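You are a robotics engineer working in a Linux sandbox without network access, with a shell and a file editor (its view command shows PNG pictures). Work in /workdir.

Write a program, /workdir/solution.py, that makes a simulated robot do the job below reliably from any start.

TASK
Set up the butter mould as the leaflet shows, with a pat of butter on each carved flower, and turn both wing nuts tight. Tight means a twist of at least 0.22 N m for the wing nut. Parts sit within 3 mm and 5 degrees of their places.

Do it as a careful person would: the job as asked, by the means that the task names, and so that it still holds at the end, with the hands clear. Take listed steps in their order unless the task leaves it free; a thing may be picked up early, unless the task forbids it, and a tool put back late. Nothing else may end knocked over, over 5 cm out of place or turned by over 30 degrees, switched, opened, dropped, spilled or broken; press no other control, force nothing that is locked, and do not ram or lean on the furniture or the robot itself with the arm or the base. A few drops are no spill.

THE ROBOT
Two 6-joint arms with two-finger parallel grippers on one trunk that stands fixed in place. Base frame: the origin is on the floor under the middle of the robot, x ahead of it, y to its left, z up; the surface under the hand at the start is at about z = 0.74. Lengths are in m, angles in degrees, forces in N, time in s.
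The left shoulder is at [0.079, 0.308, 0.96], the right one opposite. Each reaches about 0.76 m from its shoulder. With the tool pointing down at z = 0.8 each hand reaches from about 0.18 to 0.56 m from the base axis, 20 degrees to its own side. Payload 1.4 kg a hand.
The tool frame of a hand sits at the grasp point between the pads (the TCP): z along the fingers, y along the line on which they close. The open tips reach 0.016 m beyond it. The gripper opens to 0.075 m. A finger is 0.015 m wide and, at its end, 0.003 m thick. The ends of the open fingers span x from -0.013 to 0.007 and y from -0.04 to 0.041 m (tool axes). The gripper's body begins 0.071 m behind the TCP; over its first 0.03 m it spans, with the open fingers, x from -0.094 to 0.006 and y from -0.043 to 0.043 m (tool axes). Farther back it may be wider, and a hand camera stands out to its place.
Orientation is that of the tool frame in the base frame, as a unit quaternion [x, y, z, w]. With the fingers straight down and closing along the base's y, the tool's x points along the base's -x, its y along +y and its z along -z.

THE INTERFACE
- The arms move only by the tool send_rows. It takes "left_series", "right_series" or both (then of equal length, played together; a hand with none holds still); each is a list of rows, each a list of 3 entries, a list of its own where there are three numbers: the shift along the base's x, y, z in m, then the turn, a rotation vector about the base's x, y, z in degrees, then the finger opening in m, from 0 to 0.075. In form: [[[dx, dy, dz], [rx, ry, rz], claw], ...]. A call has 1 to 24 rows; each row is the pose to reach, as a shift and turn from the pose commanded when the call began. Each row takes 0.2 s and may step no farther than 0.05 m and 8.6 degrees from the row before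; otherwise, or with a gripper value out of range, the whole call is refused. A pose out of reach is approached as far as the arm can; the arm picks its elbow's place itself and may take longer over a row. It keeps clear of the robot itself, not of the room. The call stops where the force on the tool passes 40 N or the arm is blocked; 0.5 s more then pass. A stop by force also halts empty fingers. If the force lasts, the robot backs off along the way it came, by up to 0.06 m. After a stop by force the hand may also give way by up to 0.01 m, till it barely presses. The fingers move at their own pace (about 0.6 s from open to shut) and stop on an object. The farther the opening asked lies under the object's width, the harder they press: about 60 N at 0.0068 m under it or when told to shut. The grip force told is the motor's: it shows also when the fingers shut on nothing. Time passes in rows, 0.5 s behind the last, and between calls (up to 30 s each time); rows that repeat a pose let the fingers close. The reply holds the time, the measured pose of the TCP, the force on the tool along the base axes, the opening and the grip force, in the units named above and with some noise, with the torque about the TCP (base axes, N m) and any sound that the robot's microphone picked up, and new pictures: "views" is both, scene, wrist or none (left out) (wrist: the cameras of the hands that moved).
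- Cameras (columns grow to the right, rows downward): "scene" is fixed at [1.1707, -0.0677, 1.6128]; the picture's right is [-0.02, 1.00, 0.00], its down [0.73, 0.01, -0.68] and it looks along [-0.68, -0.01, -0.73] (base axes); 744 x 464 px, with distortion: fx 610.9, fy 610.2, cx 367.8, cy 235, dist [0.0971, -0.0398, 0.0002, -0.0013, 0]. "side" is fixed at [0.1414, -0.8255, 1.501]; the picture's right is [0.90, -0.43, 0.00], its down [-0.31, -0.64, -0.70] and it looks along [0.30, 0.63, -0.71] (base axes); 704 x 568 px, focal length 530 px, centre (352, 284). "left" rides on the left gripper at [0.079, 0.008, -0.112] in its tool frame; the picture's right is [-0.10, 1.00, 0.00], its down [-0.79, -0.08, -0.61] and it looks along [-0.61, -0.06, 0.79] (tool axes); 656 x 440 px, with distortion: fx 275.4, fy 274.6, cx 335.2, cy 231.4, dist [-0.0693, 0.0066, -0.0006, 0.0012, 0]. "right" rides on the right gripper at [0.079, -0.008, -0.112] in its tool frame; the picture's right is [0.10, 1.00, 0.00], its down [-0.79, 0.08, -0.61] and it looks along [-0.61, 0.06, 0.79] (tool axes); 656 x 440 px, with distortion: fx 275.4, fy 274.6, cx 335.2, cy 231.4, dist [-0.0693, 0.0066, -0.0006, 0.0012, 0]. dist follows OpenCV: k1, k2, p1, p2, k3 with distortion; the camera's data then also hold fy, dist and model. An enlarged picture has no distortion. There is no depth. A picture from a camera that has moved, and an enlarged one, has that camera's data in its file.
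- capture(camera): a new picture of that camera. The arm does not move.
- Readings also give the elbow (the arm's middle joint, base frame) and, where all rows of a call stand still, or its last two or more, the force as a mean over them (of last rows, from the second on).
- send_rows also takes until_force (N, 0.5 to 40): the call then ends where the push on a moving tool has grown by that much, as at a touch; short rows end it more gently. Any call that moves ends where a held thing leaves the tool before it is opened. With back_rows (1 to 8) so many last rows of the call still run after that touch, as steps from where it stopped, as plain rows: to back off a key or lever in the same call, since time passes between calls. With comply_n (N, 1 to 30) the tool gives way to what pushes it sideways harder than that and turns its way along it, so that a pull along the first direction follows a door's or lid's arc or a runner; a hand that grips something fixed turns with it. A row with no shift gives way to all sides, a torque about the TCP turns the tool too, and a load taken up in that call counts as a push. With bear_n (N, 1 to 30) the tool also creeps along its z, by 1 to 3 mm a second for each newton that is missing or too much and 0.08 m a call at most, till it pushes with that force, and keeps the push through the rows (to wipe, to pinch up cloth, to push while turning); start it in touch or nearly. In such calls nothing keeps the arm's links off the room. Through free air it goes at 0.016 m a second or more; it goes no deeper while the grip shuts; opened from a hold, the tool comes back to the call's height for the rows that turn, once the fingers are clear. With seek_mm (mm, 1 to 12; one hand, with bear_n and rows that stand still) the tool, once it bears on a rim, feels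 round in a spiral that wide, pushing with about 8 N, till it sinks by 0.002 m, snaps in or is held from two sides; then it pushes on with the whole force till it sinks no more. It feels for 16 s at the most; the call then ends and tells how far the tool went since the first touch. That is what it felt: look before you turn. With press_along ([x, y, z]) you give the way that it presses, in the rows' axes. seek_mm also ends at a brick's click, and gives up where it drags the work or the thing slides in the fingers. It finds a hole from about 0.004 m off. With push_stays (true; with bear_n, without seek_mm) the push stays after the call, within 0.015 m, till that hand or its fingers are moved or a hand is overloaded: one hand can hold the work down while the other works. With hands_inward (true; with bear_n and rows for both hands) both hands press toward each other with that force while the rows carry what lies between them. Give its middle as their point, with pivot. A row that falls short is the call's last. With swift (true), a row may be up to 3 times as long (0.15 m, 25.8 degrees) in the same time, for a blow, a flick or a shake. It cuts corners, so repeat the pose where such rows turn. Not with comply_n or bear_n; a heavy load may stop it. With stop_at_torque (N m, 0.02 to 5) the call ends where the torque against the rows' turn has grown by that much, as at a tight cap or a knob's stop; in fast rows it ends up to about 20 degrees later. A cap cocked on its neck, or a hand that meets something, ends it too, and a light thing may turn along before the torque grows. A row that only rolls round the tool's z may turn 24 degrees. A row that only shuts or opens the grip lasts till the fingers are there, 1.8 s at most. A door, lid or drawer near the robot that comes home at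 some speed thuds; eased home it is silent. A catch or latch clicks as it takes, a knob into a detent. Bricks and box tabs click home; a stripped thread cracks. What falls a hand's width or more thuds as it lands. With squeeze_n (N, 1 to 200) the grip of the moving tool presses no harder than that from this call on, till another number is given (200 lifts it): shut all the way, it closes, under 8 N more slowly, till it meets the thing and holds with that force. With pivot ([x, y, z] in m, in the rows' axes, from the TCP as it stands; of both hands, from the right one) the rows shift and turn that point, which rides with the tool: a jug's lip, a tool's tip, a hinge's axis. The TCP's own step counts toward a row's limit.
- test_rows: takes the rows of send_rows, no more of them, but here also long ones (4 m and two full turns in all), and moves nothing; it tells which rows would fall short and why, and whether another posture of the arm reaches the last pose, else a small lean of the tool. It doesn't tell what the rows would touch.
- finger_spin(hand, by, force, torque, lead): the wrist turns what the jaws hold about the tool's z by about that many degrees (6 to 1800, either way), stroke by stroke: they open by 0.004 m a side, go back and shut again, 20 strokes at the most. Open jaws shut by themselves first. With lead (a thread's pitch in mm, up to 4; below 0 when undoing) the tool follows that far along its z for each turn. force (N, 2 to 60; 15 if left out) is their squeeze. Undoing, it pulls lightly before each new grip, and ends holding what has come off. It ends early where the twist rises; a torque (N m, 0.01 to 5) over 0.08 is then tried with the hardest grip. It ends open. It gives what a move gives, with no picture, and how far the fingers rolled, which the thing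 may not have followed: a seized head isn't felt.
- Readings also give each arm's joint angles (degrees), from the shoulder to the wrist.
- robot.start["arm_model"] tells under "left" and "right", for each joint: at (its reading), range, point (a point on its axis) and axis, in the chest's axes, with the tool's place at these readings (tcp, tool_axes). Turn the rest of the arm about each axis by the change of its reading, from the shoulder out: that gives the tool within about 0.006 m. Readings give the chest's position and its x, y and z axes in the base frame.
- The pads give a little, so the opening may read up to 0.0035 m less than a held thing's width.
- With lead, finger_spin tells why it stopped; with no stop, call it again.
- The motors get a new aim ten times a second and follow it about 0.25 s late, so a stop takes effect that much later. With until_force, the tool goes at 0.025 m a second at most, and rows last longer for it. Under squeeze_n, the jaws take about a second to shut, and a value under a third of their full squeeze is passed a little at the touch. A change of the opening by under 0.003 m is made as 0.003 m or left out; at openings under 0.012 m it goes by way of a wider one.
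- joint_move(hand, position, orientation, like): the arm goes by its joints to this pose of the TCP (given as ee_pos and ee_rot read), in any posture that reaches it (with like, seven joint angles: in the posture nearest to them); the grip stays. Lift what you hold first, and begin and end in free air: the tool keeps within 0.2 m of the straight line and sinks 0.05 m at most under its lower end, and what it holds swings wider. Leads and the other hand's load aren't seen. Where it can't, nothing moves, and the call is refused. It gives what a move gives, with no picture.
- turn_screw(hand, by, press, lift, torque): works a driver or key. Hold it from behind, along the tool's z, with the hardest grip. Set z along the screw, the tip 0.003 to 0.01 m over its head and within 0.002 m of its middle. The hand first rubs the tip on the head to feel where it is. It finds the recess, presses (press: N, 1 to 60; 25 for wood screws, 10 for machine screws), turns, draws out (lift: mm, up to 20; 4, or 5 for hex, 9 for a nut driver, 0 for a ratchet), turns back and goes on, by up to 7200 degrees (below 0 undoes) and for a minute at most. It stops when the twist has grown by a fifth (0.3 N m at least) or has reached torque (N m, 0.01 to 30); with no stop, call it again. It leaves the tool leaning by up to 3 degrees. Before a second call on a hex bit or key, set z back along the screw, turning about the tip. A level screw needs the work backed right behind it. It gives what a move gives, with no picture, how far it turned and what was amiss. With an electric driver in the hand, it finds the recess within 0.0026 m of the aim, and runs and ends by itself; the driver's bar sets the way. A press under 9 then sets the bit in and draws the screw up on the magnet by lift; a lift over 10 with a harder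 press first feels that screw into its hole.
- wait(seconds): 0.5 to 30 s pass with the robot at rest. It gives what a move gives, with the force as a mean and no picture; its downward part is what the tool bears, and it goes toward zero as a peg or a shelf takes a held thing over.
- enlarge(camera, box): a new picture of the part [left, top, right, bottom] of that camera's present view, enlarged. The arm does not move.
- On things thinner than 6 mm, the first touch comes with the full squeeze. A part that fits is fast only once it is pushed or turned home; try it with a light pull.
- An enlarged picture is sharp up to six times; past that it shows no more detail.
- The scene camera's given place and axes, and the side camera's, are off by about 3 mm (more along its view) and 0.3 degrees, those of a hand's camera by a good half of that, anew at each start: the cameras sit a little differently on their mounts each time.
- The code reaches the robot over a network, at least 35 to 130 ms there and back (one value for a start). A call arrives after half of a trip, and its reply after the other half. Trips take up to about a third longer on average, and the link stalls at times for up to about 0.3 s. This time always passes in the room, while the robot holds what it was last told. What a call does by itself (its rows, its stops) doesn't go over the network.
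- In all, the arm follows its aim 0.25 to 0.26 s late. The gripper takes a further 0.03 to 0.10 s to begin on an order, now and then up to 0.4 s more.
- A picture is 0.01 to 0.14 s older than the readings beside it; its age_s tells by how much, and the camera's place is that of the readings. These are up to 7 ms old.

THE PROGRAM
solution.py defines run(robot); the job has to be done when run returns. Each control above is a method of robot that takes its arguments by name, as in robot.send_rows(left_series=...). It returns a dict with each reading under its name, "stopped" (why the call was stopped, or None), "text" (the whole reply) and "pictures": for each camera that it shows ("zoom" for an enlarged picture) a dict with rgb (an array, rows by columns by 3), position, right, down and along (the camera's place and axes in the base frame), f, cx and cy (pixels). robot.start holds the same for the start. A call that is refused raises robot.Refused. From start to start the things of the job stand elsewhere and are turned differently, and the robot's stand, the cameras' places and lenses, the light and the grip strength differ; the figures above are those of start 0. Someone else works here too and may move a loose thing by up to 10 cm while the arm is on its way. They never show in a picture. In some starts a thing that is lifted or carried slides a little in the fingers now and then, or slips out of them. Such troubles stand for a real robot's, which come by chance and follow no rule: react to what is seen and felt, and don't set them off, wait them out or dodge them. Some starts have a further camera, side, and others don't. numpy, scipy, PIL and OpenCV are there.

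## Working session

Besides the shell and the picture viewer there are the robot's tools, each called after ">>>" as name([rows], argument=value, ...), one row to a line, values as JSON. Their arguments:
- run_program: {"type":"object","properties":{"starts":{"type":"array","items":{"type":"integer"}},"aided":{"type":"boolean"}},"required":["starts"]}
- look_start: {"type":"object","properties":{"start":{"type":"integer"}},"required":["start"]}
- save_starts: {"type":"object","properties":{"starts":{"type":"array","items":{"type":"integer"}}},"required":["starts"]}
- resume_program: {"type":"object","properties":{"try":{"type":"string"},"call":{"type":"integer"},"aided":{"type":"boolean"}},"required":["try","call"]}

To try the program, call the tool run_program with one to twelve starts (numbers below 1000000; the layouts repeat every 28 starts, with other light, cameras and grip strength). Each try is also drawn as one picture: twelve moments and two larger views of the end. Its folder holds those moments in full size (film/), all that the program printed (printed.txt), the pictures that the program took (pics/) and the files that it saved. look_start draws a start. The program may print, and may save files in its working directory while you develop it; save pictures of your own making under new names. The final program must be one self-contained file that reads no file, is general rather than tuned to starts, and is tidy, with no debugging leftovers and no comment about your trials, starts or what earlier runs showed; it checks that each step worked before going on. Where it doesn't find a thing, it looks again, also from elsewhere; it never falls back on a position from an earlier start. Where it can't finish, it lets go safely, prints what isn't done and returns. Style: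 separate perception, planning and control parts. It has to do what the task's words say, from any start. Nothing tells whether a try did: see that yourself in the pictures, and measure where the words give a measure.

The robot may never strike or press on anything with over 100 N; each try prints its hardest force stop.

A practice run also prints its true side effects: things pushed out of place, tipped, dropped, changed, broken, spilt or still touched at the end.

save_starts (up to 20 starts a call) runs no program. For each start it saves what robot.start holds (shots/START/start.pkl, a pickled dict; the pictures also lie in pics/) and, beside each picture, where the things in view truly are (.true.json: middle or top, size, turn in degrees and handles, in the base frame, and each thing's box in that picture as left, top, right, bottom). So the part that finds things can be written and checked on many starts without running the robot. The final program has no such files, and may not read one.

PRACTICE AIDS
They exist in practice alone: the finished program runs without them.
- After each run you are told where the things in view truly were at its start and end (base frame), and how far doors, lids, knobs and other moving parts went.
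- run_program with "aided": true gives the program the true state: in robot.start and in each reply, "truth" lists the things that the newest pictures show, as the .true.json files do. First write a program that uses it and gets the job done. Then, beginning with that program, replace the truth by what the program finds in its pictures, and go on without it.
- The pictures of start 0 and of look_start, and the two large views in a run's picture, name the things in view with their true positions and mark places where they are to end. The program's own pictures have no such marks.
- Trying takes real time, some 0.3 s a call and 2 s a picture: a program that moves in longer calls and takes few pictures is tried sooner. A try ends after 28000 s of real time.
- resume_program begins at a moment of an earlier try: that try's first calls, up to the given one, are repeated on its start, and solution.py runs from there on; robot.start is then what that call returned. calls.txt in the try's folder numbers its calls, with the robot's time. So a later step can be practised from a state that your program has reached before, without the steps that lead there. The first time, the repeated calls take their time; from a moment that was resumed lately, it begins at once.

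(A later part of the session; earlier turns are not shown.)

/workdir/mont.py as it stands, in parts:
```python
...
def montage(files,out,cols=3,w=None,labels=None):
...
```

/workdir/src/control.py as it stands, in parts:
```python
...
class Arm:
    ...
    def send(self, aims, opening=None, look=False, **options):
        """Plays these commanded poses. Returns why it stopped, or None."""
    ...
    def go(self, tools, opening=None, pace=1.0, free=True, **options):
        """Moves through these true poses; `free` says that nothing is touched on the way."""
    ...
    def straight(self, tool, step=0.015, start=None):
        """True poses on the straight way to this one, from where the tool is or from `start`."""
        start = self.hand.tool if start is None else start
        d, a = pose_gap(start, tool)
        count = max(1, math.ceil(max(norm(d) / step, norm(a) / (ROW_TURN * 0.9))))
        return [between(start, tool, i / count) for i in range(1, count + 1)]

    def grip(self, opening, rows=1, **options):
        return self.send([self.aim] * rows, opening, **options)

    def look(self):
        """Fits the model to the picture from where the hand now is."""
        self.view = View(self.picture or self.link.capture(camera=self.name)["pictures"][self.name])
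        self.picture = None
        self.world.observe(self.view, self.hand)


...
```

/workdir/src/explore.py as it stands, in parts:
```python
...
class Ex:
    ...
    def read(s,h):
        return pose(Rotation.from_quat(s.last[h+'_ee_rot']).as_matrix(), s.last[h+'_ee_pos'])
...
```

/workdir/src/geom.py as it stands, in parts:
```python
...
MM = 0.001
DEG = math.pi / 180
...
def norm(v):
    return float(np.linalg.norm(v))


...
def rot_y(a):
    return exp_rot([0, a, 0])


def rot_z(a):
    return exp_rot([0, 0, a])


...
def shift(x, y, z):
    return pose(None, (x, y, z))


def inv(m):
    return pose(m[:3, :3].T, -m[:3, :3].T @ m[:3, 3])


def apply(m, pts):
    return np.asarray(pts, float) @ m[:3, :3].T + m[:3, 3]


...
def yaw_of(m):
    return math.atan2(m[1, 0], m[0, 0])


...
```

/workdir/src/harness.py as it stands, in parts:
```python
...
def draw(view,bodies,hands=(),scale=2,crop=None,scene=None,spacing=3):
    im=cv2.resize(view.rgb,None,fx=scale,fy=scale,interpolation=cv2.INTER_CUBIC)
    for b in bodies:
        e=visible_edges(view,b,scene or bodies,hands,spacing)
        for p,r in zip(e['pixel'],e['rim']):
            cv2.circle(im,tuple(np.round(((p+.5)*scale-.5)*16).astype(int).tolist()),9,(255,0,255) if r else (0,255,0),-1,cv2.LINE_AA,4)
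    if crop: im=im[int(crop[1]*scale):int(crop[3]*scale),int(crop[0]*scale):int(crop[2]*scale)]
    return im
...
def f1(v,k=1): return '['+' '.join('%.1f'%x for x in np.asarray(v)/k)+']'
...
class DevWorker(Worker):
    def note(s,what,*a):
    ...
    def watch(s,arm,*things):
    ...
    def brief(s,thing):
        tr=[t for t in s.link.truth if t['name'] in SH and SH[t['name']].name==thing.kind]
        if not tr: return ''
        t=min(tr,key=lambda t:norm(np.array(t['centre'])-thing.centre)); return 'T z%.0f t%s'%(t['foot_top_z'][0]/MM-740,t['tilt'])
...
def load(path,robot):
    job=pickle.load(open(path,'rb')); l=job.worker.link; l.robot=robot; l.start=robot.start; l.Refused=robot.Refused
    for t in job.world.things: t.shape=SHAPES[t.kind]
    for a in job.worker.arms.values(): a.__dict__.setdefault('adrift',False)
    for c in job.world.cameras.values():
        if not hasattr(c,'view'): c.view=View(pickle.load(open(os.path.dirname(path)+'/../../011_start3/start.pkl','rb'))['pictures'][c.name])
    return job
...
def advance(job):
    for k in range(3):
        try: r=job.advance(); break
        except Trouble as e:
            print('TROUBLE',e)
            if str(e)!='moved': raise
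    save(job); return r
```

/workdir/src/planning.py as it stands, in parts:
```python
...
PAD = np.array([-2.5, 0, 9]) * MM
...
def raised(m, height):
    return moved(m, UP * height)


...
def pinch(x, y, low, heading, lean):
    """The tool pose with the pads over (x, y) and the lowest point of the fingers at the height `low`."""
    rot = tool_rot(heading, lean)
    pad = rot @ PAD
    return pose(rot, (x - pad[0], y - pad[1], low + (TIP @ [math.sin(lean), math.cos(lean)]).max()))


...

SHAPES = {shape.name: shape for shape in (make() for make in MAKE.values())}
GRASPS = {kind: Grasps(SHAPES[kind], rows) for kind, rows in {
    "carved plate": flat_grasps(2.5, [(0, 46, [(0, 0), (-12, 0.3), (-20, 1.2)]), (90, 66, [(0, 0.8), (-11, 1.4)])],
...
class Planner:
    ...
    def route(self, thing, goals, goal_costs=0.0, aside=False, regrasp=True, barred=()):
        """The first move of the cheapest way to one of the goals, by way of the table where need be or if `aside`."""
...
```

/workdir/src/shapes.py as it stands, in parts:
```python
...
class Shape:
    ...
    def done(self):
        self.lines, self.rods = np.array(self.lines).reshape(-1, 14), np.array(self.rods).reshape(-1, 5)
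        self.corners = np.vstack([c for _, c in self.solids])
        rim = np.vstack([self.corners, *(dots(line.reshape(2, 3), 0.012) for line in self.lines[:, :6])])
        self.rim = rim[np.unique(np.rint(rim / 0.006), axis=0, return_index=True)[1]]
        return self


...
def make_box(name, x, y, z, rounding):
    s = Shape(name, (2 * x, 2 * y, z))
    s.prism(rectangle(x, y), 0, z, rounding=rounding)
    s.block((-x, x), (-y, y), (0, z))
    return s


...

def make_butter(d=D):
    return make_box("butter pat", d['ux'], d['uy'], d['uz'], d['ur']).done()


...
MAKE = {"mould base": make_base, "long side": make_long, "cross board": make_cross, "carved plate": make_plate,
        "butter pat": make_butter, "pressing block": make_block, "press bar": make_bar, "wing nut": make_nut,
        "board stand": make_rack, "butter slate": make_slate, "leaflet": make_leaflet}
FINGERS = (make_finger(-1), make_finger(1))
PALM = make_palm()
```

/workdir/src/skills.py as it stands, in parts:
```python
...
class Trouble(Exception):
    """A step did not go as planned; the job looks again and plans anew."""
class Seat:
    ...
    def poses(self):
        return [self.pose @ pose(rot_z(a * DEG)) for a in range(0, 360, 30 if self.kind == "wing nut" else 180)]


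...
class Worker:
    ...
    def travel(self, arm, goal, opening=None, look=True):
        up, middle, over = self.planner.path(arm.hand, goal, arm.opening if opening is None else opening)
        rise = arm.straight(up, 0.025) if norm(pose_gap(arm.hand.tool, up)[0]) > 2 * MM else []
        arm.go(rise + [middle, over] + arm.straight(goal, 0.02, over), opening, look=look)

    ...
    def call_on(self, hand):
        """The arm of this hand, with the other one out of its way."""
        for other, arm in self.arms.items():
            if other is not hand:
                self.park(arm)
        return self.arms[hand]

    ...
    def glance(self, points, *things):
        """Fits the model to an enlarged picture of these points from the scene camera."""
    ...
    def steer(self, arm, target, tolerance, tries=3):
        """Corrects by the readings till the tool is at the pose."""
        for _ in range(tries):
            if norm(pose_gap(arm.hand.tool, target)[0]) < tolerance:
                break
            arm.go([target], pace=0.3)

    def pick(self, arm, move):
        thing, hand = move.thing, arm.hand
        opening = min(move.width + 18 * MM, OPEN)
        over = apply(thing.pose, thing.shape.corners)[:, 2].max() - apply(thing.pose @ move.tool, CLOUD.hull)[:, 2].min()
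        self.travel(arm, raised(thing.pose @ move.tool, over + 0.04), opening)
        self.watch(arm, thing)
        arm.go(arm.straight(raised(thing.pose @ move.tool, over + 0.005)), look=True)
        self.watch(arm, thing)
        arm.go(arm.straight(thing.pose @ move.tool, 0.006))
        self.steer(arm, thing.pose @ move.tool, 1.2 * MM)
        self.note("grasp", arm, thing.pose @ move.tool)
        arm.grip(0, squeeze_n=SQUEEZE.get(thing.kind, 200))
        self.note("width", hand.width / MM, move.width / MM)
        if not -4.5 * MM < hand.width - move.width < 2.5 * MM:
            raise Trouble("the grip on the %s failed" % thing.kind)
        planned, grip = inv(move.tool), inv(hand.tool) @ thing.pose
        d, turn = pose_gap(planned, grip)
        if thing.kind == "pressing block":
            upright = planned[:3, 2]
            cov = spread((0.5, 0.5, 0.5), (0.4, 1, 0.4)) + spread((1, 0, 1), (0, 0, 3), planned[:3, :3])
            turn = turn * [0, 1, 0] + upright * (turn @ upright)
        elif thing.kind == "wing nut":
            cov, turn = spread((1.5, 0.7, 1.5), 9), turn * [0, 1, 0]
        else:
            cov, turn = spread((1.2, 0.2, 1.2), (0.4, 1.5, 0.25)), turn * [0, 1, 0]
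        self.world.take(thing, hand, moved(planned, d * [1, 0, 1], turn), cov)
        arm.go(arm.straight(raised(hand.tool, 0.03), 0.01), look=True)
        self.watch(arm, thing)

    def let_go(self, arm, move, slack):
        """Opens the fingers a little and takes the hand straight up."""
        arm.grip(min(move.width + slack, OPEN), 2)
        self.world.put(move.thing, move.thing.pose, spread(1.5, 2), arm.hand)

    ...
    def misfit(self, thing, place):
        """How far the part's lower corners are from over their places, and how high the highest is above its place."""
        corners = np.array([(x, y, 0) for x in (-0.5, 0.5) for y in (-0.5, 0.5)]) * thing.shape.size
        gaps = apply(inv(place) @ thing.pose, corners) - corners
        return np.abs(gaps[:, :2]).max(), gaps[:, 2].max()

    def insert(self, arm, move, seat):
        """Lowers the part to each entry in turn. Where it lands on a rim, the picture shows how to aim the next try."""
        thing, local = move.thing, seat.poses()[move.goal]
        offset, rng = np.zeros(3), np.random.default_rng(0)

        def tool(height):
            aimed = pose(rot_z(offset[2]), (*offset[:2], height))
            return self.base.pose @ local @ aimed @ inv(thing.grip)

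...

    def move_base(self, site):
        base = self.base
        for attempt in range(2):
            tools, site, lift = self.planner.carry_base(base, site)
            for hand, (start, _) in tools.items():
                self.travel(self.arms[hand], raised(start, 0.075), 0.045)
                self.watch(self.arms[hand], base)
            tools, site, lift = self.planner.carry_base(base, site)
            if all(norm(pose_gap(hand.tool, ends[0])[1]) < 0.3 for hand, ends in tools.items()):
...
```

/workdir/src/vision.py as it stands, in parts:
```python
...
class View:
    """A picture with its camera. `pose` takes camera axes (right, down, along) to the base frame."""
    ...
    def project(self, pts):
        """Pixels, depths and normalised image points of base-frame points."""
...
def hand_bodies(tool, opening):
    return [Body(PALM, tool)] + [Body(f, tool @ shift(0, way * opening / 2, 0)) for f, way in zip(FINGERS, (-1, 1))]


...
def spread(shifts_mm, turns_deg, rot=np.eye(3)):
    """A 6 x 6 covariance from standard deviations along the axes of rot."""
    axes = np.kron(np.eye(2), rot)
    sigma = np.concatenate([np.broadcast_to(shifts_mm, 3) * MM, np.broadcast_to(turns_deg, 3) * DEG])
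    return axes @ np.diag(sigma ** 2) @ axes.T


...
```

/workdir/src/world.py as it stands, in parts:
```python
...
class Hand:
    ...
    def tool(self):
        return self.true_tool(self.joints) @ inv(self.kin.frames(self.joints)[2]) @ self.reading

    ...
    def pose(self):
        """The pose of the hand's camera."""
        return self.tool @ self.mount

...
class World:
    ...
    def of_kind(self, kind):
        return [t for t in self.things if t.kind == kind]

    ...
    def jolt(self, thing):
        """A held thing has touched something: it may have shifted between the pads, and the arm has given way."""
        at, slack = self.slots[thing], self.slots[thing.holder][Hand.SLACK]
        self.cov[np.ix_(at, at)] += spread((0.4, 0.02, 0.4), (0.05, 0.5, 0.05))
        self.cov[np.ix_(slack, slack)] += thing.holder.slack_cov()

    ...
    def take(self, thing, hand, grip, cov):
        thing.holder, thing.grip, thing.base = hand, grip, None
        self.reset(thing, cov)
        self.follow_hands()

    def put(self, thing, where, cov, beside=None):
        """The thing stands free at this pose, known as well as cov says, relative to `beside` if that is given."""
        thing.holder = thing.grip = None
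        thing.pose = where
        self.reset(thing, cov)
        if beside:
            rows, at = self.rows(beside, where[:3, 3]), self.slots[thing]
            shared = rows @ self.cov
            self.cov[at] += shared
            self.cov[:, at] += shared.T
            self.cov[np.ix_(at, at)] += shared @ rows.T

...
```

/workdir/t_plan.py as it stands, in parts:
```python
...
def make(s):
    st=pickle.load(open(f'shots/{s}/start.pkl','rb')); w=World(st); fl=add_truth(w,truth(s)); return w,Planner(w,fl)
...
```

>>> resume_program(try="014_start3", call=165, aided=true)

```text
start 3: the program ran to its end; ended at 387 s after 13 calls; force stops 0; side effects: bm butter0 is still touched; picture: runs/020_start3/film.png
truly, at the start (base frame, m): mould base middle [0.481, -0.015, 0.8], turned -87.0 degrees; long side middle [0.375, 0.405, 0.776], turned -9.0 degrees; long side middle [0.367, 0.355, 0.776], turned -9.0 degrees; cross board middle [0.36, 0.306, 0.773], turned -9.0 degrees; cross board middle [0.352, 0.256, 0.773], turned -9.0 degrees; cross board middle [0.345, 0.207, 0.773], turned -9.0 degrees; carved plate middle [0.542, 0.42, 0.746], turned -51.0 degrees; butter pat middle [0.366, -0.286, 0.762], turned -1.0 degrees; pressing block middle [0.528, 0.28, 0.756], turned -10.0 degrees; carved plate middle [0.518, -0.24, 0.746], turned 33.0 degrees; butter pat middle [0.365, -0.372, 0.762], turned -1.0 degrees; pressing block middle [0.595, -0.492, 0.756], turned -109.0 degrees; press bar middle [0.259, -0.282, 0.747], turned -98.0 degrees; wing nut middle [0.358, 0.015, 0.749], turned 55.0 degrees; wing nut middle [0.284, 0.021, 0.749], turned -166.0 degrees; board stand middle [0.36, 0.306, 0.75], turned -99.0 degrees
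truly, at the end (base frame, m): mould base middle [0.374, -0.015, 0.8], turned -81.0 degrees; long side middle [0.345, -0.019, 0.786], turned -81.0 degrees; long side middle [0.403, -0.01, 0.786], turned -81.0 degrees; cross board middle [0.374, -0.014, 0.789], turned 10.0 degrees; cross board middle [0.361, 0.063, 0.789], turned 10.0 degrees; cross board middle [0.387, -0.092, 0.789], turned 10.0 degrees; carved plate middle [0.367, 0.024, 0.77], turned -80.0 degrees; butter pat middle [0.366, 0.022, 0.844], turned 98.0 degrees; pressing block middle [0.528, 0.28, 0.756], turned -10.0 degrees; carved plate middle [0.38, -0.053, 0.77], turned 100.0 degrees; butter pat middle [0.365, -0.372, 0.762], turned -1.0 degrees; pressing block middle [0.595, -0.492, 0.756], turned -109.0 degrees; press bar middle [0.259, -0.282, 0.747], turned -98.0 degrees; wing nut middle [0.497, -0.363, 0.749], turned -159.0 degrees; wing nut middle [0.482, -0.463, 0.749], turned -41.0 degrees; board stand middle [0.36, 0.306, 0.75], turned -99.0 degrees
[165 365s] === move butter pat right cost 0.0 lean 10 w 44 [366.1 -286.7 747.1] -> [367.4 24.3 799.1] 1
[167 372s] look r butte 0.99/88 | bad: ['long ', 'wing ']
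[168 373s] look r butte 1.00/105 | bad: ['long ', 'wing ']
[169 375s] look r butte 0.98/108 | bad: ['long ', 'wing ']
[169 375s] grasp miss [-1.0 -1.0 -1.4] [-0.2 0.3 -0.1]
CHECKPOINT 169 267s real
0.0413
[172 378s] glance butte 0.37/77 | bad: ['butte', 'wing ']
CHECKPOINT 172 272s real
0.0413 T z23 t0
CHECKPOINT 174 276s real
0.0413 T z39 t0
CHECKPOINT 176 279s real
0.0413 T z89 t1
CHECKPOINT 178 286s real
```

```bash
cd /workdir; cat mont.py; cat > t_but3.py <<'EOF'
from t_ba import *
R='runs/020_start3/'
ims=[]
for n,ck in ((169,169),(171,169),(173,174),(177,178)):
    job=pickle.load(open(R+'ck/%03d.pkl'%ck,'rb')); w=job.world; H=w.hands['right']
    r=pickle.load(open(R+'rec/%03d.pkl'%n,'rb'))[2]; v=View(r['pictures']['right']); v.pose=H.pose
    b=min(w.of_kind('butter pat'),key=lambda t:norm(t.centre-H.tool[:3,3])); c=v.project(b.centre)[0]
    print(r['right_width'],[ (t['centre'],t['yaw'],t['tilt']) for t in r['truth'] if t['name']=='butter pat'],b.centre)
    ims.append(draw(v,[b],hand_bodies(H.tool,r['right_width']),4,scene=w.things,spacing=4,crop=(max(0,c[0]-75),max(0,c[1]-80),c[0]+75,c[1]+90)))
for n in (170,172,174,178):
    r=pickle.load(open(R+'rec/%03d.pkl'%n,'rb'))[2]; ims.append(cv2.resize(r['pictures']['zoom']['rgb'],(600,374)))
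montage(ims,'v/a.png',4)
EOF
python t_but3.py
```

```text
import sys
from PIL import Image, ImageDraw
def montage(files,out,cols=3,w=None,labels=None):
    ims=[Image.open(f).convert('RGB') if isinstance(f,str) else Image.fromarray(f) for f in files]
    if w: ims=[i.resize((w,int(i.height*w/i.width)),Image.LANCZOS) for i in ims]
    W=max(i.width for i in ims);H=max(i.height for i in ims)
    rows=(len(ims)+cols-1)//cols
    M=Image.new('RGB',(W*cols,H*rows))
    for k,i in enumerate(ims):
        M.paste(i,((k%cols)*W,(k//cols)*H))
        lab=labels[k] if labels else (files[k][-40:] if isinstance(files[k],str) else str(k))
        d=ImageDraw.Draw(M); d.rectangle([(k%cols)*W,(k//cols)*H,(k%cols)*W+6*len(lab)+4,(k//cols)*H+12],fill=(0,0,0)); d.text(((k%cols)*W+2,(k//cols)*H),lab,fill=(255,255,0))
    M.save(out)
if __name__=='__main__':
    montage(sys.argv[4:],sys.argv[1],int(sys.argv[2]),int(sys.argv[3]) or None)
0.0621 [([0.366, -0.286, 0.762], -1.0, 0), ([0.365, -0.372, 0.762], -1.0, 0)] [ 0.37 -0.29  0.76]
0.0413 [([0.366, -0.287, 0.762], -1.0, 0), ([0.365, -0.372, 0.762], -1.0, 0)] [ 0.37 -0.29  0.76]
0.0413 [([0.365, -0.288, 0.778], -1.0, 0), ([0.365, -0.372, 0.762], -1.0, 0)] [ 0.37 -0.29  0.78]
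0.0413 [([0.366, 0.022, 0.844], 98.0, 1), ([0.365, -0.372, 0.762], -1.0, 0)] [0.37 0.02 0.84]
```

View /workdir/v/a.png

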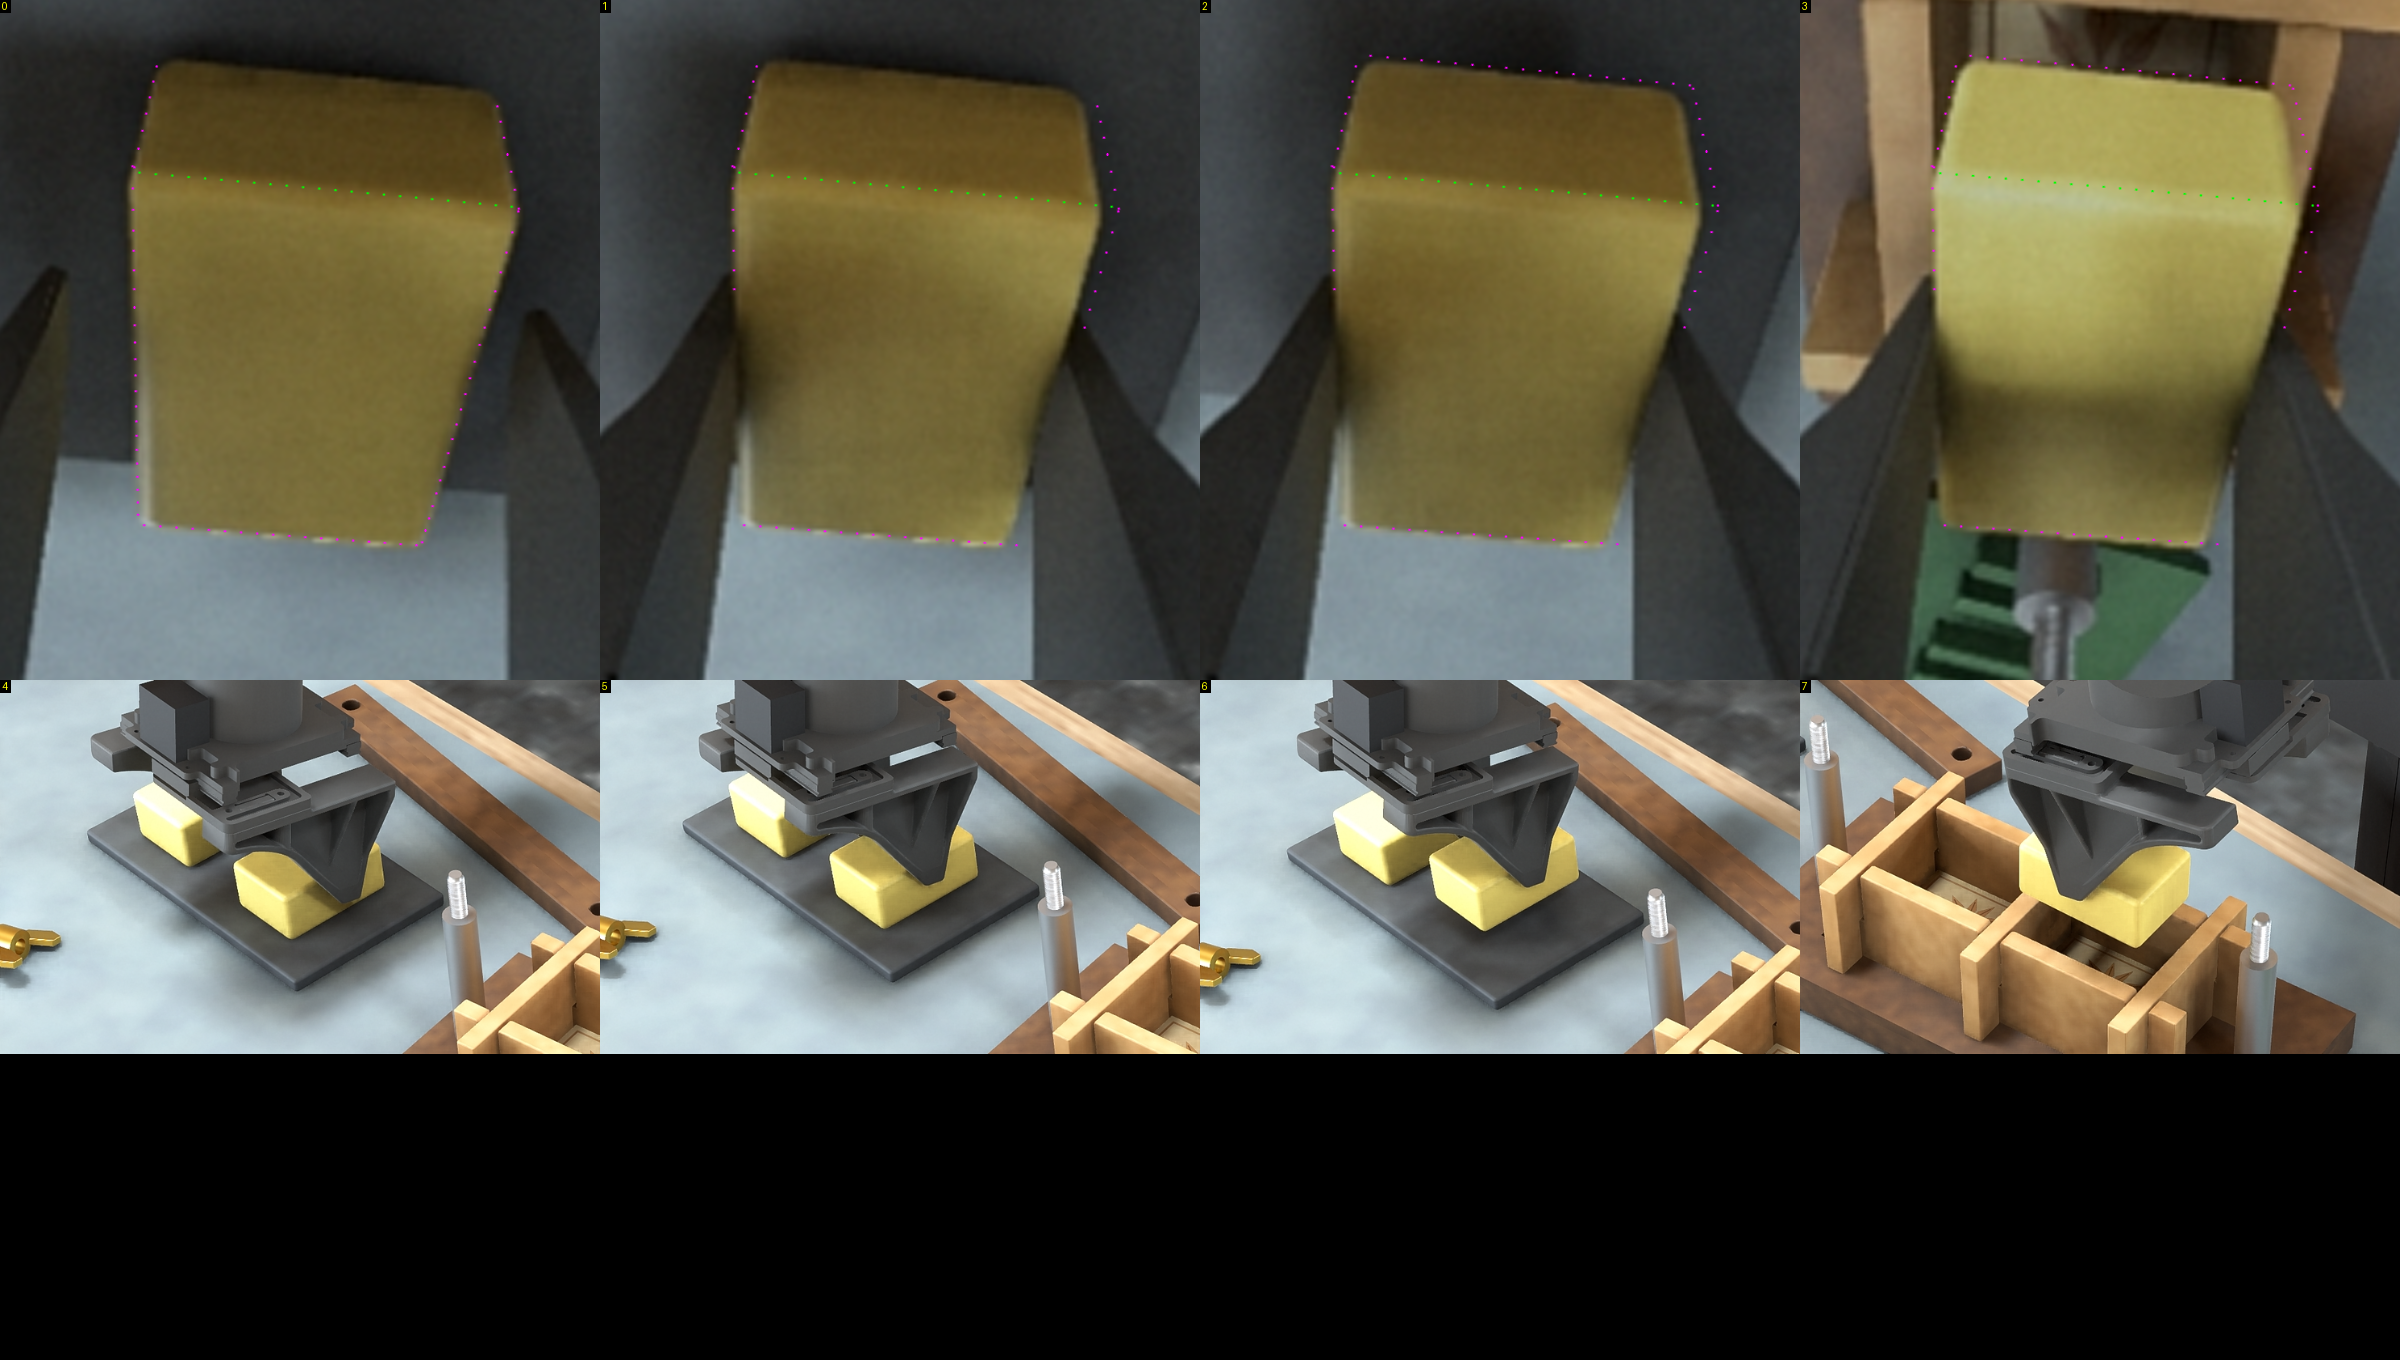

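```bash
cd /workdir; python - <<'EOF'
p='src/shapes.py'; s=open(p).read()
s=s.replace('''def make_butter(d=D):
    return make_box("butter pat", d['ux'], d['uy'], d['uz'], d['ur']).done()
''','''def make_butter(d=D, squeezed=(1, 1)):
    return make_box("butter pat", d['ux'] * squeezed[0], d['uy'] * squeezed[1], d['uz'], d['ur']).done()
''')
s=s.replace('''FINGERS = (''','''SHAPES = {shape.name: shape for shape in (make() for make in MAKE.values())}
FINGERS = (''')
open(p,'w').write(s)
p='src/planning.py'; s=open(p).read()
s=s.replace('''SHAPES = {shape.name: shape for shape in (make() for make in MAKE.values())}
''','')
open(p,'w').write(s)
p='src/world.py'; s=open(p).read()
s=s.replace('''        thing.holder = thing.grip = None
        thing.pose = where
''','''        thing.holder = thing.grip = None
        thing.pose, thing.shape = where, SHAPES[thing.kind]
''')
s=s.replace('''        self.cov[np.ix_(at, at)] += spread((0.4, 0.02, 0.4), (0.05, 0.5, 0.05))
''','''        self.cov[np.ix_(at, at)] += spread((0.4, 0.02, 0.4), (0.05, 3 if thing.kind == "butter pat" else 0.5, 0.05))
''')
open(p,'w').write(s)

p='src/skills.py'; s=open(p).read()
a=s.index('    def insert(self'); b=s.index('    def move_base')
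s=s[:a]+'''    def inspect(self, arm, thing):
        """Looks at a part and the mould from the hand, and from across the table."""
        self.watch(arm, thing, self.base)
        self.glance(apply(thing.pose, thing.shape.corners), thing, self.base)

    def hover(self, arm, thing, local, height, tolerance):
        """Brings the held part over its seat, and corrects it by eye."""
        for _ in range(3):
            arm.go(arm.straight(self.base.pose @ raised(local, height) @ inv(thing.grip), 0.008), look=True)
            self.watch(arm, thing, self.base)
            if self.misfit(thing, self.base.pose @ local)[0] < tolerance:
                break
        self.note("align", thing, self.base.pose @ local)

    def peck(self, arm, thing, local, entry, depth):
        """Lowers the part past an entry. Where it lands on the rim, the picture shows how to aim the next try."""
        offset, limit, rng = np.zeros(3), np.array([4 * MM, 4 * MM, 2 * DEG]), np.random.default_rng(0)

        def tool(height):
            return self.base.pose @ local @ pose(rot_z(offset[2]), (*offset[:2], height)) @ inv(thing.grip)

        for attempt in range(12):
            above = tool(entry + 4 * MM)
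            arm.go([above] * 3 + arm.straight(tool(depth), 0.0025, above), pace=0.3, free=False, look=True)
            self.world.jolt(thing)
            self.watch(arm, thing, self.base)
            if attempt % 3 == 1 or thing.kind == "butter pat":
                self.glance(apply(thing.pose, thing.shape.corners), thing, self.base)
            self.note("down", thing, self.base.pose @ local, entry, depth, arm.hand.force, offset)
            if self.misfit(thing, self.base.pose @ local)[1] < entry - 2.5 * MM:
                return offset
            at = inv(self.base.pose @ local) @ thing.pose
            scatter = rng.normal(size=3) * [0.6 * MM, 0.6 * MM, 0.5 * MM / thing.shape.size[0]] * (attempt > 2)
            offset = np.clip(offset - 0.7 * np.array([*at[:2, 3], yaw_of(at)]) + scatter, -limit, limit)
        raise Trouble("the %s does not go in" % thing.kind)

    def sweep_in(self, arm, thing, local):
        """Drags a long side's lower corner across the groove till it drops in, then lowers the other end."""
        out, end = np.sign(local[1, 3] * local[1, 1]), np.sign(apply(inv(thing.grip), PAD)[0])
        corner = np.array([end * 98, out * 5, 0]) * MM

        def play(step, *keys):
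            """Each key: the corner's shift toward its end, outward and up (mm), and how far the other end is raised."""
            path = [arm.hand.tool]
            for x, y, z, pitch in keys:
                at = pose(rot_y(end * pitch * DEG), corner + np.array([end * x, out * y, z]) * MM) @ shift(*-corner)
                path += arm.straight(self.base.pose @ local @ at @ inv(thing.grip), step * MM, path[-1])
            arm.go(path[1:], free=z > 20, look=True)
            self.world.jolt(thing)
            self.watch(arm, thing, self.base)
            self.note("down", thing, self.base.pose @ local, 0, z * MM, arm.hand.force, np.zeros(3))
            return apply(inv(self.base.pose @ local) @ thing.pose, corner)[2]

        for attempt in range(4):
            play(8, (-6, 3.5 + attempt, 23, 2))
            low = play(1.5, (-6, 3.5 + attempt, 9, 2), (-6, 1, 0, 2), (-6, -7, 0, 2), (-6, 5, 0, 2), (-6, 0, 0, 2))
            for reach in (8, 9, 10):
                if 2.5 * MM < low < 12 * MM:
                    low = play(2, (-6, -reach, 0, 2), (-6, reach, 0, 2), (-6, -reach, 0, 2), (-6, 0, 0, 2))
            for _ in range(2 * (low < 3.5 * MM)):
                play(3, (-4, 0, 1, 2), (7, 0, 1, 2), (7, 0, 0, 0), (6, 0, -2, -1), (0, 0, -3, 0))
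                if self.misfit(thing, self.base.pose @ local)[1] < 3 * MM:
                    return
        raise Trouble("the long side does not go in")

    def insert(self, arm, move, seat):
        thing, local = move.thing, seat.poses()[move.goal]
        self.travel(arm, self.base.pose @ raised(local, seat.entries[0] + 0.022) @ inv(thing.grip))
        self.watch(arm, thing, self.base)
        self.hover(arm, thing, local, seat.entries[0] + 0.009, 4 * MM)
        self.glance(apply(thing.pose, thing.shape.corners), thing, self.base)
        if thing.kind == "long side":
            self.sweep_in(arm, thing, local)
        else:
            self.hover(arm, thing, local, seat.entries[0] + 0.004, 1.5 * MM)
            for entry in seat.entries:
                offset = self.peck(arm, thing, local, entry, max(entry - 7 * MM, -3 * MM))
            end = pose(rot_z(offset[2] / 2), (*offset[:2] / 2, seat.drop or -3 * MM))
            arm.go(arm.straight(self.base.pose @ local @ end @ inv(thing.grip), 0.005), free=False, look=True)
            self.world.jolt(thing)
            self.watch(arm, thing, self.base)
            self.note("down", thing, self.base.pose @ local, 0, 0, arm.hand.force, offset)
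        self.let_go(arm, move, 0.007)
        self.world.put(thing, self.base.pose @ local, spread((1, 1, 2), 1.5), self.base)
        arm.go(arm.straight(raised(arm.hand.tool, 0.05), 0.01), look=True)
        self.watch(arm, thing, self.base)
        self.note("placed", thing, self.base.pose @ local)
        thing.base, seat.thing = self.base, thing

'''+s[b:]
s=s.replace('''        if thing.kind == "pressing block":
            upright''','''        if thing.kind == "butter pat":
            across = np.abs(move.tool[:2, 1])
            thing.shape = make_butter(squeezed=1 - across * (1 - (hand.width + 0.2 * MM) / move.width))
        if thing.kind == "pressing block":
            upright''')
s=s.replace('''        arm.go(arm.straight(thing.pose @ move.tool, 0.006))
        self.steer(arm, thing.pose @ move.tool, 1.2 * MM)
''','''        arm.go(arm.straight(thing.pose @ move.tool, 0.006), look=True)
        self.watch(arm, thing)
        self.steer(arm, thing.pose @ move.tool, 1.5 * MM)
''')
s=s.replace('''            cov, turn = spread((1.2, 0.2, 1.2), (0.4, 1.5, 0.25)), turn * [0, 1, 0]''','''            cov, turn = spread((0.8, 0.2, 0.8), (0.4, 1.5, 0.25)), turn * [0, 1, 0]''')
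open(p,'w').write(s)
EOF
cat > solution.py <<'EOF'
import sys; sys.path.insert(0,'/workdir/src')
from harness import *
import harness
def run(robot):
    job=load('/workdir/runs/014_start3/ck/165.pkl',robot)
    for k in range(5): advance(job)
EOF
```

```text
(no output)
```

>>> resume_program(try="014_start3", call=165, aided=true)

```text
start 3: the program ran to its end; ended at 528 s after 80 calls; force stops 0; side effects: none; picture: runs/021_start3/film.png
truly, at the start (base frame, m): mould base middle [0.481, -0.015, 0.8], turned -87.0 degrees; long side middle [0.375, 0.405, 0.776], turned -9.0 degrees; long side middle [0.367, 0.355, 0.776], turned -9.0 degrees; cross board middle [0.36, 0.306, 0.773], turned -9.0 degrees; cross board middle [0.352, 0.256, 0.773], turned -9.0 degrees; cross board middle [0.345, 0.207, 0.773], turned -9.0 degrees; carved plate middle [0.542, 0.42, 0.746], turned -51.0 degrees; butter pat middle [0.366, -0.286, 0.762], turned -1.0 degrees; pressing block middle [0.528, 0.28, 0.756], turned -10.0 degrees; carved plate middle [0.518, -0.24, 0.746], turned 33.0 degrees; butter pat middle [0.365, -0.372, 0.762], turned -1.0 degrees; pressing block middle [0.595, -0.492, 0.756], turned -109.0 degrees; press bar middle [0.259, -0.282, 0.747], turned -98.0 degrees; wing nut middle [0.358, 0.015, 0.749], turned 55.0 degrees; wing nut middle [0.284, 0.021, 0.749], turned -166.0 degrees; board stand middle [0.36, 0.306, 0.75], turned -99.0 degrees
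truly, at the end (base frame, m): mould base middle [0.374, -0.015, 0.8], turned -81.0 degrees; long side middle [0.345, -0.02, 0.786], turned -81.0 degrees; long side middle [0.403, -0.01, 0.786], turned -81.0 degrees; cross board middle [0.374, -0.015, 0.789], turned 9.0 degrees; cross board middle [0.361, 0.062, 0.789], turned 9.0 degrees; cross board middle [0.387, -0.092, 0.789], turned 9.0 degrees; carved plate middle [0.368, 0.024, 0.77], turned -81.0 degrees; butter pat middle [0.368, 0.021, 0.79], turned 99.0 degrees; pressing block middle [0.367, 0.023, 0.82], turned -81.0 degrees; butter pat middle [0.379, -0.056, 0.79], turned 99.0 degrees; pressing block middle [0.381, -0.053, 0.82], turned -81.0 degrees; press bar middle [0.375, -0.015, 0.844], turned -81.0 degrees; wing nut middle [0.497, -0.363, 0.749], turned -159.0 degrees; wing nut middle [0.482, -0.463, 0.749], turned -41.0 degrees; little fir middle [0.33, -0.64, 0.767], turned -90.0 degrees; butter slate middle [0.365, -0.329, 0.744], turned -91.0 degrees
92 422s] down [0.4 0.7 22.8] [0.0 -0.5 0.2] entry 0 cmd 0 F [0.5 1.2 -0.1] off [0.0 0.0 0.0] T z59 t1
[194 426s] placed [-0.6 1.6 -2.1] [-0.9 -0.0 0.0]
    truth [0.379, -0.056, 0.79] 99.0 0 [0.776, 0.804] est [378.6 -53.5 788.1] 99.4
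CHECKPOINT 194 111s real
[194 426s] === move pressing block left cost 0.0 lean 10 w 20 [527.2 280.5 740.4] -> [367.5 24.4 804.1] 0
[199 438s] grasp miss [0.9 0.3 0.3] [0.1 -0.3 -0.4]
[200 439s] width 20.5 20.4
[203 446s] align [-3.8 2.4 16.9] [0.2 0.4 -0.0]
[205 447s] align [-0.4 -0.5 13.8] [0.0 0.2 -0.1]
[206 450s] down [-0.9 -1.1 3.2] [0.1 0.2 -0.1] entry 10 cmd 3 F [-0.5 -0.8 0.2] off [0.0 0.0 0.0] T z66 t1
[207 451s] down [-0.1 -0.6 0.8] [0.3 0.2 -0.1] entry 0 cmd 0 F [-1.3 0.0 1.9] off [0.0 0.0 0.0] T z63 t1
[209 455s] look l press 0.76/113 base 0.91/163 | bad: []
[209 455s] placed [0.8 -0.4 0.1] [-0.6 -1.6 -0.2]
    truth [0.367, 0.023, 0.82] -81.0 0 [0.804, 0.836] est [367.2 23.6 809.5] -80.7
CHECKPOINT 209 161s real
[209 455s] === move pressing block right cost 0.3 lean 30 w 20 [595.3 -491.9 740.6] -> [380.2 -52.6 804.2] 0
[216 469s] grasp miss [1.0 -2.5 2.6] [-0.1 -0.5 -0.1]
[217 470s] width 20.5 20.4
[220 478s] align [1.4 1.1 19.6] [-0.1 -0.2 -0.6]
[224 483s] align [0.5 0.1 14.2] [0.1 -0.2 -0.1]
[225 485s] down [0.1 -0.0 3.9] [0.5 -0.1 -0.0] entry 10 cmd 3 F [-0.5 1.3 1.0] off [0.0 0.0 0.0] T z67 t0
[226 487s] down [-0.6 0.4 0.6] [0.3 -0.1 -0.0] entry 0 cmd 0 F [-1.3 -1.5 2.3] off [0.0 0.0 0.0] T z63 t0
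[228 490s] placed [-0.7 -0.1 1.6] [0.2 0.6 0.2]
    truth [0.381, -0.053, 0.82] -81.0 0 [0.804, 0.836] est [380.0 -52.0 811.1] -80.3
CHECKPOINT 228 219s real
[228 490s] === move press bar left cost 0.8 lean 40 w 28 [258.1 -281.9 740.6] -> [374.0 -14.0 837.2] 0
[231 502s] look l press 0.97/135 | bad: ['wing ']
[233 506s] grasp miss [0.7 0.3 0.3] [-0.1 0.2 0.2]
[234 507s] width 27.2 28.0
[235 509s] look l press 0.98/74 | bad: ['wing ']
[237 514s] align [-1.5 1.3 30.9] [-0.0 0.1 0.5]
[241 519s] look l press 0.89/74 base 1.00/37 | bad: ['press']
[241 519s] align [-0.3 -0.1 26.8] [-0.0 0.2 -0.1]
[242 522s] down [-0.2 -0.0 17.7] [-0.2 0.1 0.1] entry 23 cmd 16 F [-0.6 0.2 0.4] off [0.0 0.0 0.0] T z114 t2
[243 524s] down [1.2 0.3 -0.6] [-0.4 -0.1 0.2] entry 0 cmd 0 F [0.7 0.5 2.5] off [0.0 0.0 0.0] T z97 t2
[245 528s] look l press 0.97/136 base 0.96/72 | bad: ['wing ']
[245 528s] placed [0.4 0.1 -0.5] [0.5 0.3 0.0]
    truth [0.375, -0.015, 0.844] -81.0 0 [0.837, 0.851] est [374.1 -14.4 843.7] -80.5
CHECKPOINT 245 267s real
```

```bash
cd /workdir; head -24 runs/021_start3/printed.txt; python - <<'EOF'
import sys; sys.path.insert(0,'src')
from harness import *
for n in range(172,196):
    k,kw,r=pickle.load(open('runs/021_start3/rec/%03d.pkl'%n,'rb'))
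    print(n,k,[(t['name'][:3],t['centre'][:2],t['yaw'],t['tilt'],t['foot_top_z'][0]) for t in r.get('truth') or [] if t['name'] in('butter pat','mould base') and t['centre'][1]>-.2])
print(r['truth'][0] if r.get('truth') else '')
from mont import montage
montage(['runs/021_start3/ov/%03d.jpg'%n for n in (173,176,177,178,179,181)],'v/a.png',3,700)
EOF
```

```text
[165 365s] === move butter pat right cost 0.0 lean 10 w 44 [366.1 -286.7 747.1] -> [367.4 24.3 799.1] 1
[167 372s] look r butte 0.99/89 | bad: ['long ', 'wing ']
[168 373s] look r butte 1.00/102 | bad: ['long ', 'wing ']
[169 375s] look r butte 1.00/109 | bad: ['long ']
[169 375s] grasp miss [0.2 0.6 0.2] [-0.2 0.0 -0.1]
[170 378s] width 41.6 44.0
[171 379s] look r butte 0.99/95 | bad: ['wing ']
[173 386s] align [-0.1 2.1 45.6] [0.4 0.3 0.0]
[175 388s] align [0.1 -1.1 40.4] [-0.0 -0.1 0.1]
[177 391s] glance butte 0.58/51 base 0.84/584 | bad: ['butte']
[177 391s] down [-0.4 -0.3 31.3] [-0.2 -0.1 0.1] entry 38 cmd 31 F [0.4 -0.5 0.0] off [0.0 0.0 0.0] T z68 t1
[178 393s] down [0.1 -0.7 23.4] [-0.2 -0.5 0.1] entry 0 cmd 0 F [0.6 -0.1 -0.9] off [0.0 0.0 0.0] T z60 t1
[180 396s] placed [-0.7 -0.0 -2.0] [-0.0 -0.1 0.1]
    truth [0.368, 0.021, 0.79] 99.0 0 [0.776, 0.804] est [367.6 23.6 788.1] 99.5
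CHECKPOINT 180 57s real
[180 396s] === move butter pat right cost 0.0 lean 10 w 44 [364.5 -372.5 747.8] -> [380.3 -52.6 799.1] 1
[181 401s] look r butte 0.99/89 | bad: ['wing ']
[183 405s] grasp miss [-0.9 -0.2 0.6] [0.3 0.2 -0.1]
[184 407s] width 42.2 44.0
[185 408s] look r butte 0.97/94 | bad: ['wing ']
[187 415s] align [1.7 0.1 46.5] [-0.1 -0.2 0.3]
[188 415s] glance butte 0.72/151 base 0.86/314 | bad: ['butte']
[189 417s] align [0.3 0.4 40.7] [-0.1 -0.0 0.2]
[191 420s] glance butte 0.64/58 base 0.85/321 | bad: []
172 send_rows [('mou', [0.374, -0.015], -81.0, 0, 0.74), ('but', [0.365, 0.022], 99.0, 2, 0.834)]
173 send_rows [('mou', [0.374, -0.015], -81.0, 0, 0.74), ('but', [0.366, 0.022], 99.0, 2, 0.822)]
174 enlarge [('mou', [0.374, -0.015], -81.0, 0, 0.74), ('but', [0.366, 0.022], 99.0, 2, 0.822)]
175 send_rows [('mou', [0.374, -0.015], -81.0, 0, 0.74), ('but', [0.369, 0.024], 99.0, 1, 0.816)]
176 send_rows [('mou', [0.374, -0.015], -81.0, 0, 0.74), ('but', [0.368, 0.023], 99.0, 1, 0.808)]
177 enlarge [('mou', [0.374, -0.015], -81.0, 0, 0.74), ('but', [0.368, 0.023], 99.0, 1, 0.808)]
178 send_rows [('mou', [0.374, -0.015], -81.0, 0, 0.74), ('but', [0.368, 0.023], 99.0, 1, 0.8)]
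179 send_rows [('mou', [0.374, -0.015], -81.0, 0, 0.74), ('but', [0.368, 0.021], 99.0, 0, 0.776)]
180 send_rows [('mou', [0.374, -0.015], -81.0, 0, 0.74), ('but', [0.368, 0.021], 99.0, 0, 0.776)]
181 send_rows [('mou', [0.374, -0.015], -81.0, 0, 0.74), ('but', [0.368, 0.021], 99.0, 0, 0.776)]
182 send_rows [('mou', [0.374, -0.015], -81.0, 0, 0.74), ('but', [0.368, 0.021], 99.0, 0, 0.776)]
183 send_rows [('mou', [0.374, -0.015], -81.0, 0, 0.74), ('but', [0.368, 0.021], 99.0, 0, 0.776)]
184 send_rows [('mou', [0.374, -0.015], -81.0, 0, 0.74), ('but', [0.368, 0.021], 99.0, 0, 0.776)]
185 send_rows [('mou', [0.374, -0.015], -81.0, 0, 0.74), ('but', [0.368, 0.021], 99.0, 0, 0.776)]
186 send_rows [('mou', [0.374, -0.015], -81.0, 0, 0.74), ('but', [0.368, 0.021], 99.0, 0, 0.776), ('but', [0.378, -0.054], 99.0, 2, 0.834)]
187 send_rows [('mou', [0.374, -0.015], -81.0, 0, 0.74), ('but', [0.368, 0.021], 99.0, 0, 0.776), ('but', [0.38, -0.053], 100.0, 2, 0.823)]
188 enlarge [('mou', [0.374, -0.015], -81.0, 0, 0.74), ('but', [0.368, 0.021], 99.0, 0, 0.776), ('but', [0.38, -0.053], 100.0, 2, 0.823)]
189 send_rows [('mou', [0.374, -0.015], -81.0, 0, 0.74), ('but', [0.368, 0.021], 99.0, 0, 0.776), ('but', [0.38, -0.054], 99.0, 2, 0.816)]
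190 send_rows [('mou', [0.374, -0.015], -81.0, 0, 0.74), ('but', [0.368, 0.021], 99.0, 0, 0.776), ('but', [0.381, -0.054], 100.0, 2, 0.807)]
191 enlarge [('mou', [0.374, -0.015], -81.0, 0, 0.74), ('but', [0.368, 0.021], 99.0, 0, 0.776), ('but', [0.381, -0.054], 100.0, 2, 0.807)]
192 send_rows [('mou', [0.374, -0.015], -81.0, 0, 0.74), ('but', [0.368, 0.021], 99.0, 0, 0.776), ('but', [0.38, -0.054], 100.0, 1, 0.799)]
193 send_rows [('mou', [0.374, -0.015], -81.0, 0, 0.74), ('but', [0.368, 0.021], 99.0, 0, 0.776), ('but', [0.379, -0.056], 99.0, 0, 0.776)]
194 send_rows [('mou', [0.374, -0.015], -81.0, 0, 0.74), ('but', [0.368, 0.021], 99.0, 0, 0.776), ('but', [0.379, -0.056], 99.0, 0, 0.776)]
195 send_rows [('mou', [0.374, -0.015], -81.0, 0, 0.74), ('but', [0.368, 0.021], 99.0, 0, 0.776), ('but', [0.379, -0.056], 99.0, 0, 0.776)]
{'name': 'mould base', 'centre': [0.374, -0.015, 0.8], 'size': [0.274, 0.124, 0.12], 'yaw': -81.0, 'tilt': 0, 'foot_top_z': [0.74, 0.86]}Traceback (most recent call last):
  File "<stdin>", line 8, in <module>
  File "/workdir/mont.py", line 4, in montage
    ims=[Image.open(f).convert('RGB') if isinstance(f,str) else Image.fromarray(f) for f in files]
         ~~~~~~~~~~^^^
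    fp = builtins.open(filename, "rb")
FileNotFoundError: [Errno 2] No such file or directory: 'runs/021_start3/ov/179.jpg'
```

```bash
cd /workdir; cat > solution.py <<'EOF'
import sys; sys.path.insert(0,'/workdir/src')
from harness import *
import harness
def run(robot):
    harness.REC=False
    job=load('/workdir/runs/014_start3/ck/165.pkl',robot); W=job.worker; w=job.world
    seat=job.steps[3][0]
    moves=[job.route(t,[seat],W.base.pose) for t in w.of_kind(seat.kind) if not t.base]
    move=min((m for m in moves if m),key=lambda m:m.cost)
    arm=W.call_on(move.hand); thing=move.thing; hand=arm.hand
    heading=0 if move.tool[0,0]<0 else math.pi; sg=math.cos(heading)
    W.travel(arm,raised(thing.pose@move.tool,.04),.062); arm.look(); home=thing.pose.copy()
    for lean,off,sq,op in [(10,0,4,7),(10,0,4,7),(10,-2,4,7),(10,-2,4,7),(10,-4,4,7),(10,-4,4,7),(10,2,4,7),(10,0,4,20),(10,-2,4,20),(-10,0,4,7),(-10,-3,4,7),(30,0,4,7),(30,-2,4,7),(30,-4,4,7),(10,0,2.5,7),(10,-2,2.5,7)]:
        tool=pinch(sg*off*MM,0,17*MM,heading,lean*DEG)
        arm.go(arm.straight(raised(thing.pose@tool,.02)),.062,look=True); arm.look()
        arm.go(arm.straight(thing.pose@tool,.006),look=True); arm.look()
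        m=inv(tool)@inv(thing.pose)@hand.tool; real=(apply(inv(thing.pose)@hand.tool,PAD))[0]*sg/MM
        arm.grip(0,squeeze_n=sq); wd=hand.width
        thing.shape=make_butter(squeezed=(1,(hand.width+.2*MM)/.044))
        g=inv(hand.tool)@thing.pose; g[1,3]=0
        w.take(thing,hand,g,spread((.2,.2,.2),(.4,.1,.25)))
        arm.go(arm.straight(raised(home,.023)@inv(g),.01)); W.steer(arm,raised(home,.023)@inv(g),1*MM); arm.send([arm.aim]*10,look=True); arm.look(); before=thing.pose.copy(); t=W.brief(thing)
        arm.grip(.044+op*MM,2); w.put(thing,pose(rot_z(yaw_of(before)),(*before[:2,3],home[2,3])),spread((2,2,.1),(.1,.1,3)),hand)
        arm.grip(.062,1,look=True); arm.look()
        d=inv(before)@thing.pose
        print('lean',lean,'off',off,'real %.1f'%real,'sq',sq,'op',op,'w %.1f'%(wd/MM),t,'fell',f1(d[:2,3]*sg,MM),'%.1f'%(yaw_of(d)/DEG),'%.2f'%thing.seen[0])
EOF
```

```text
(no output)
```

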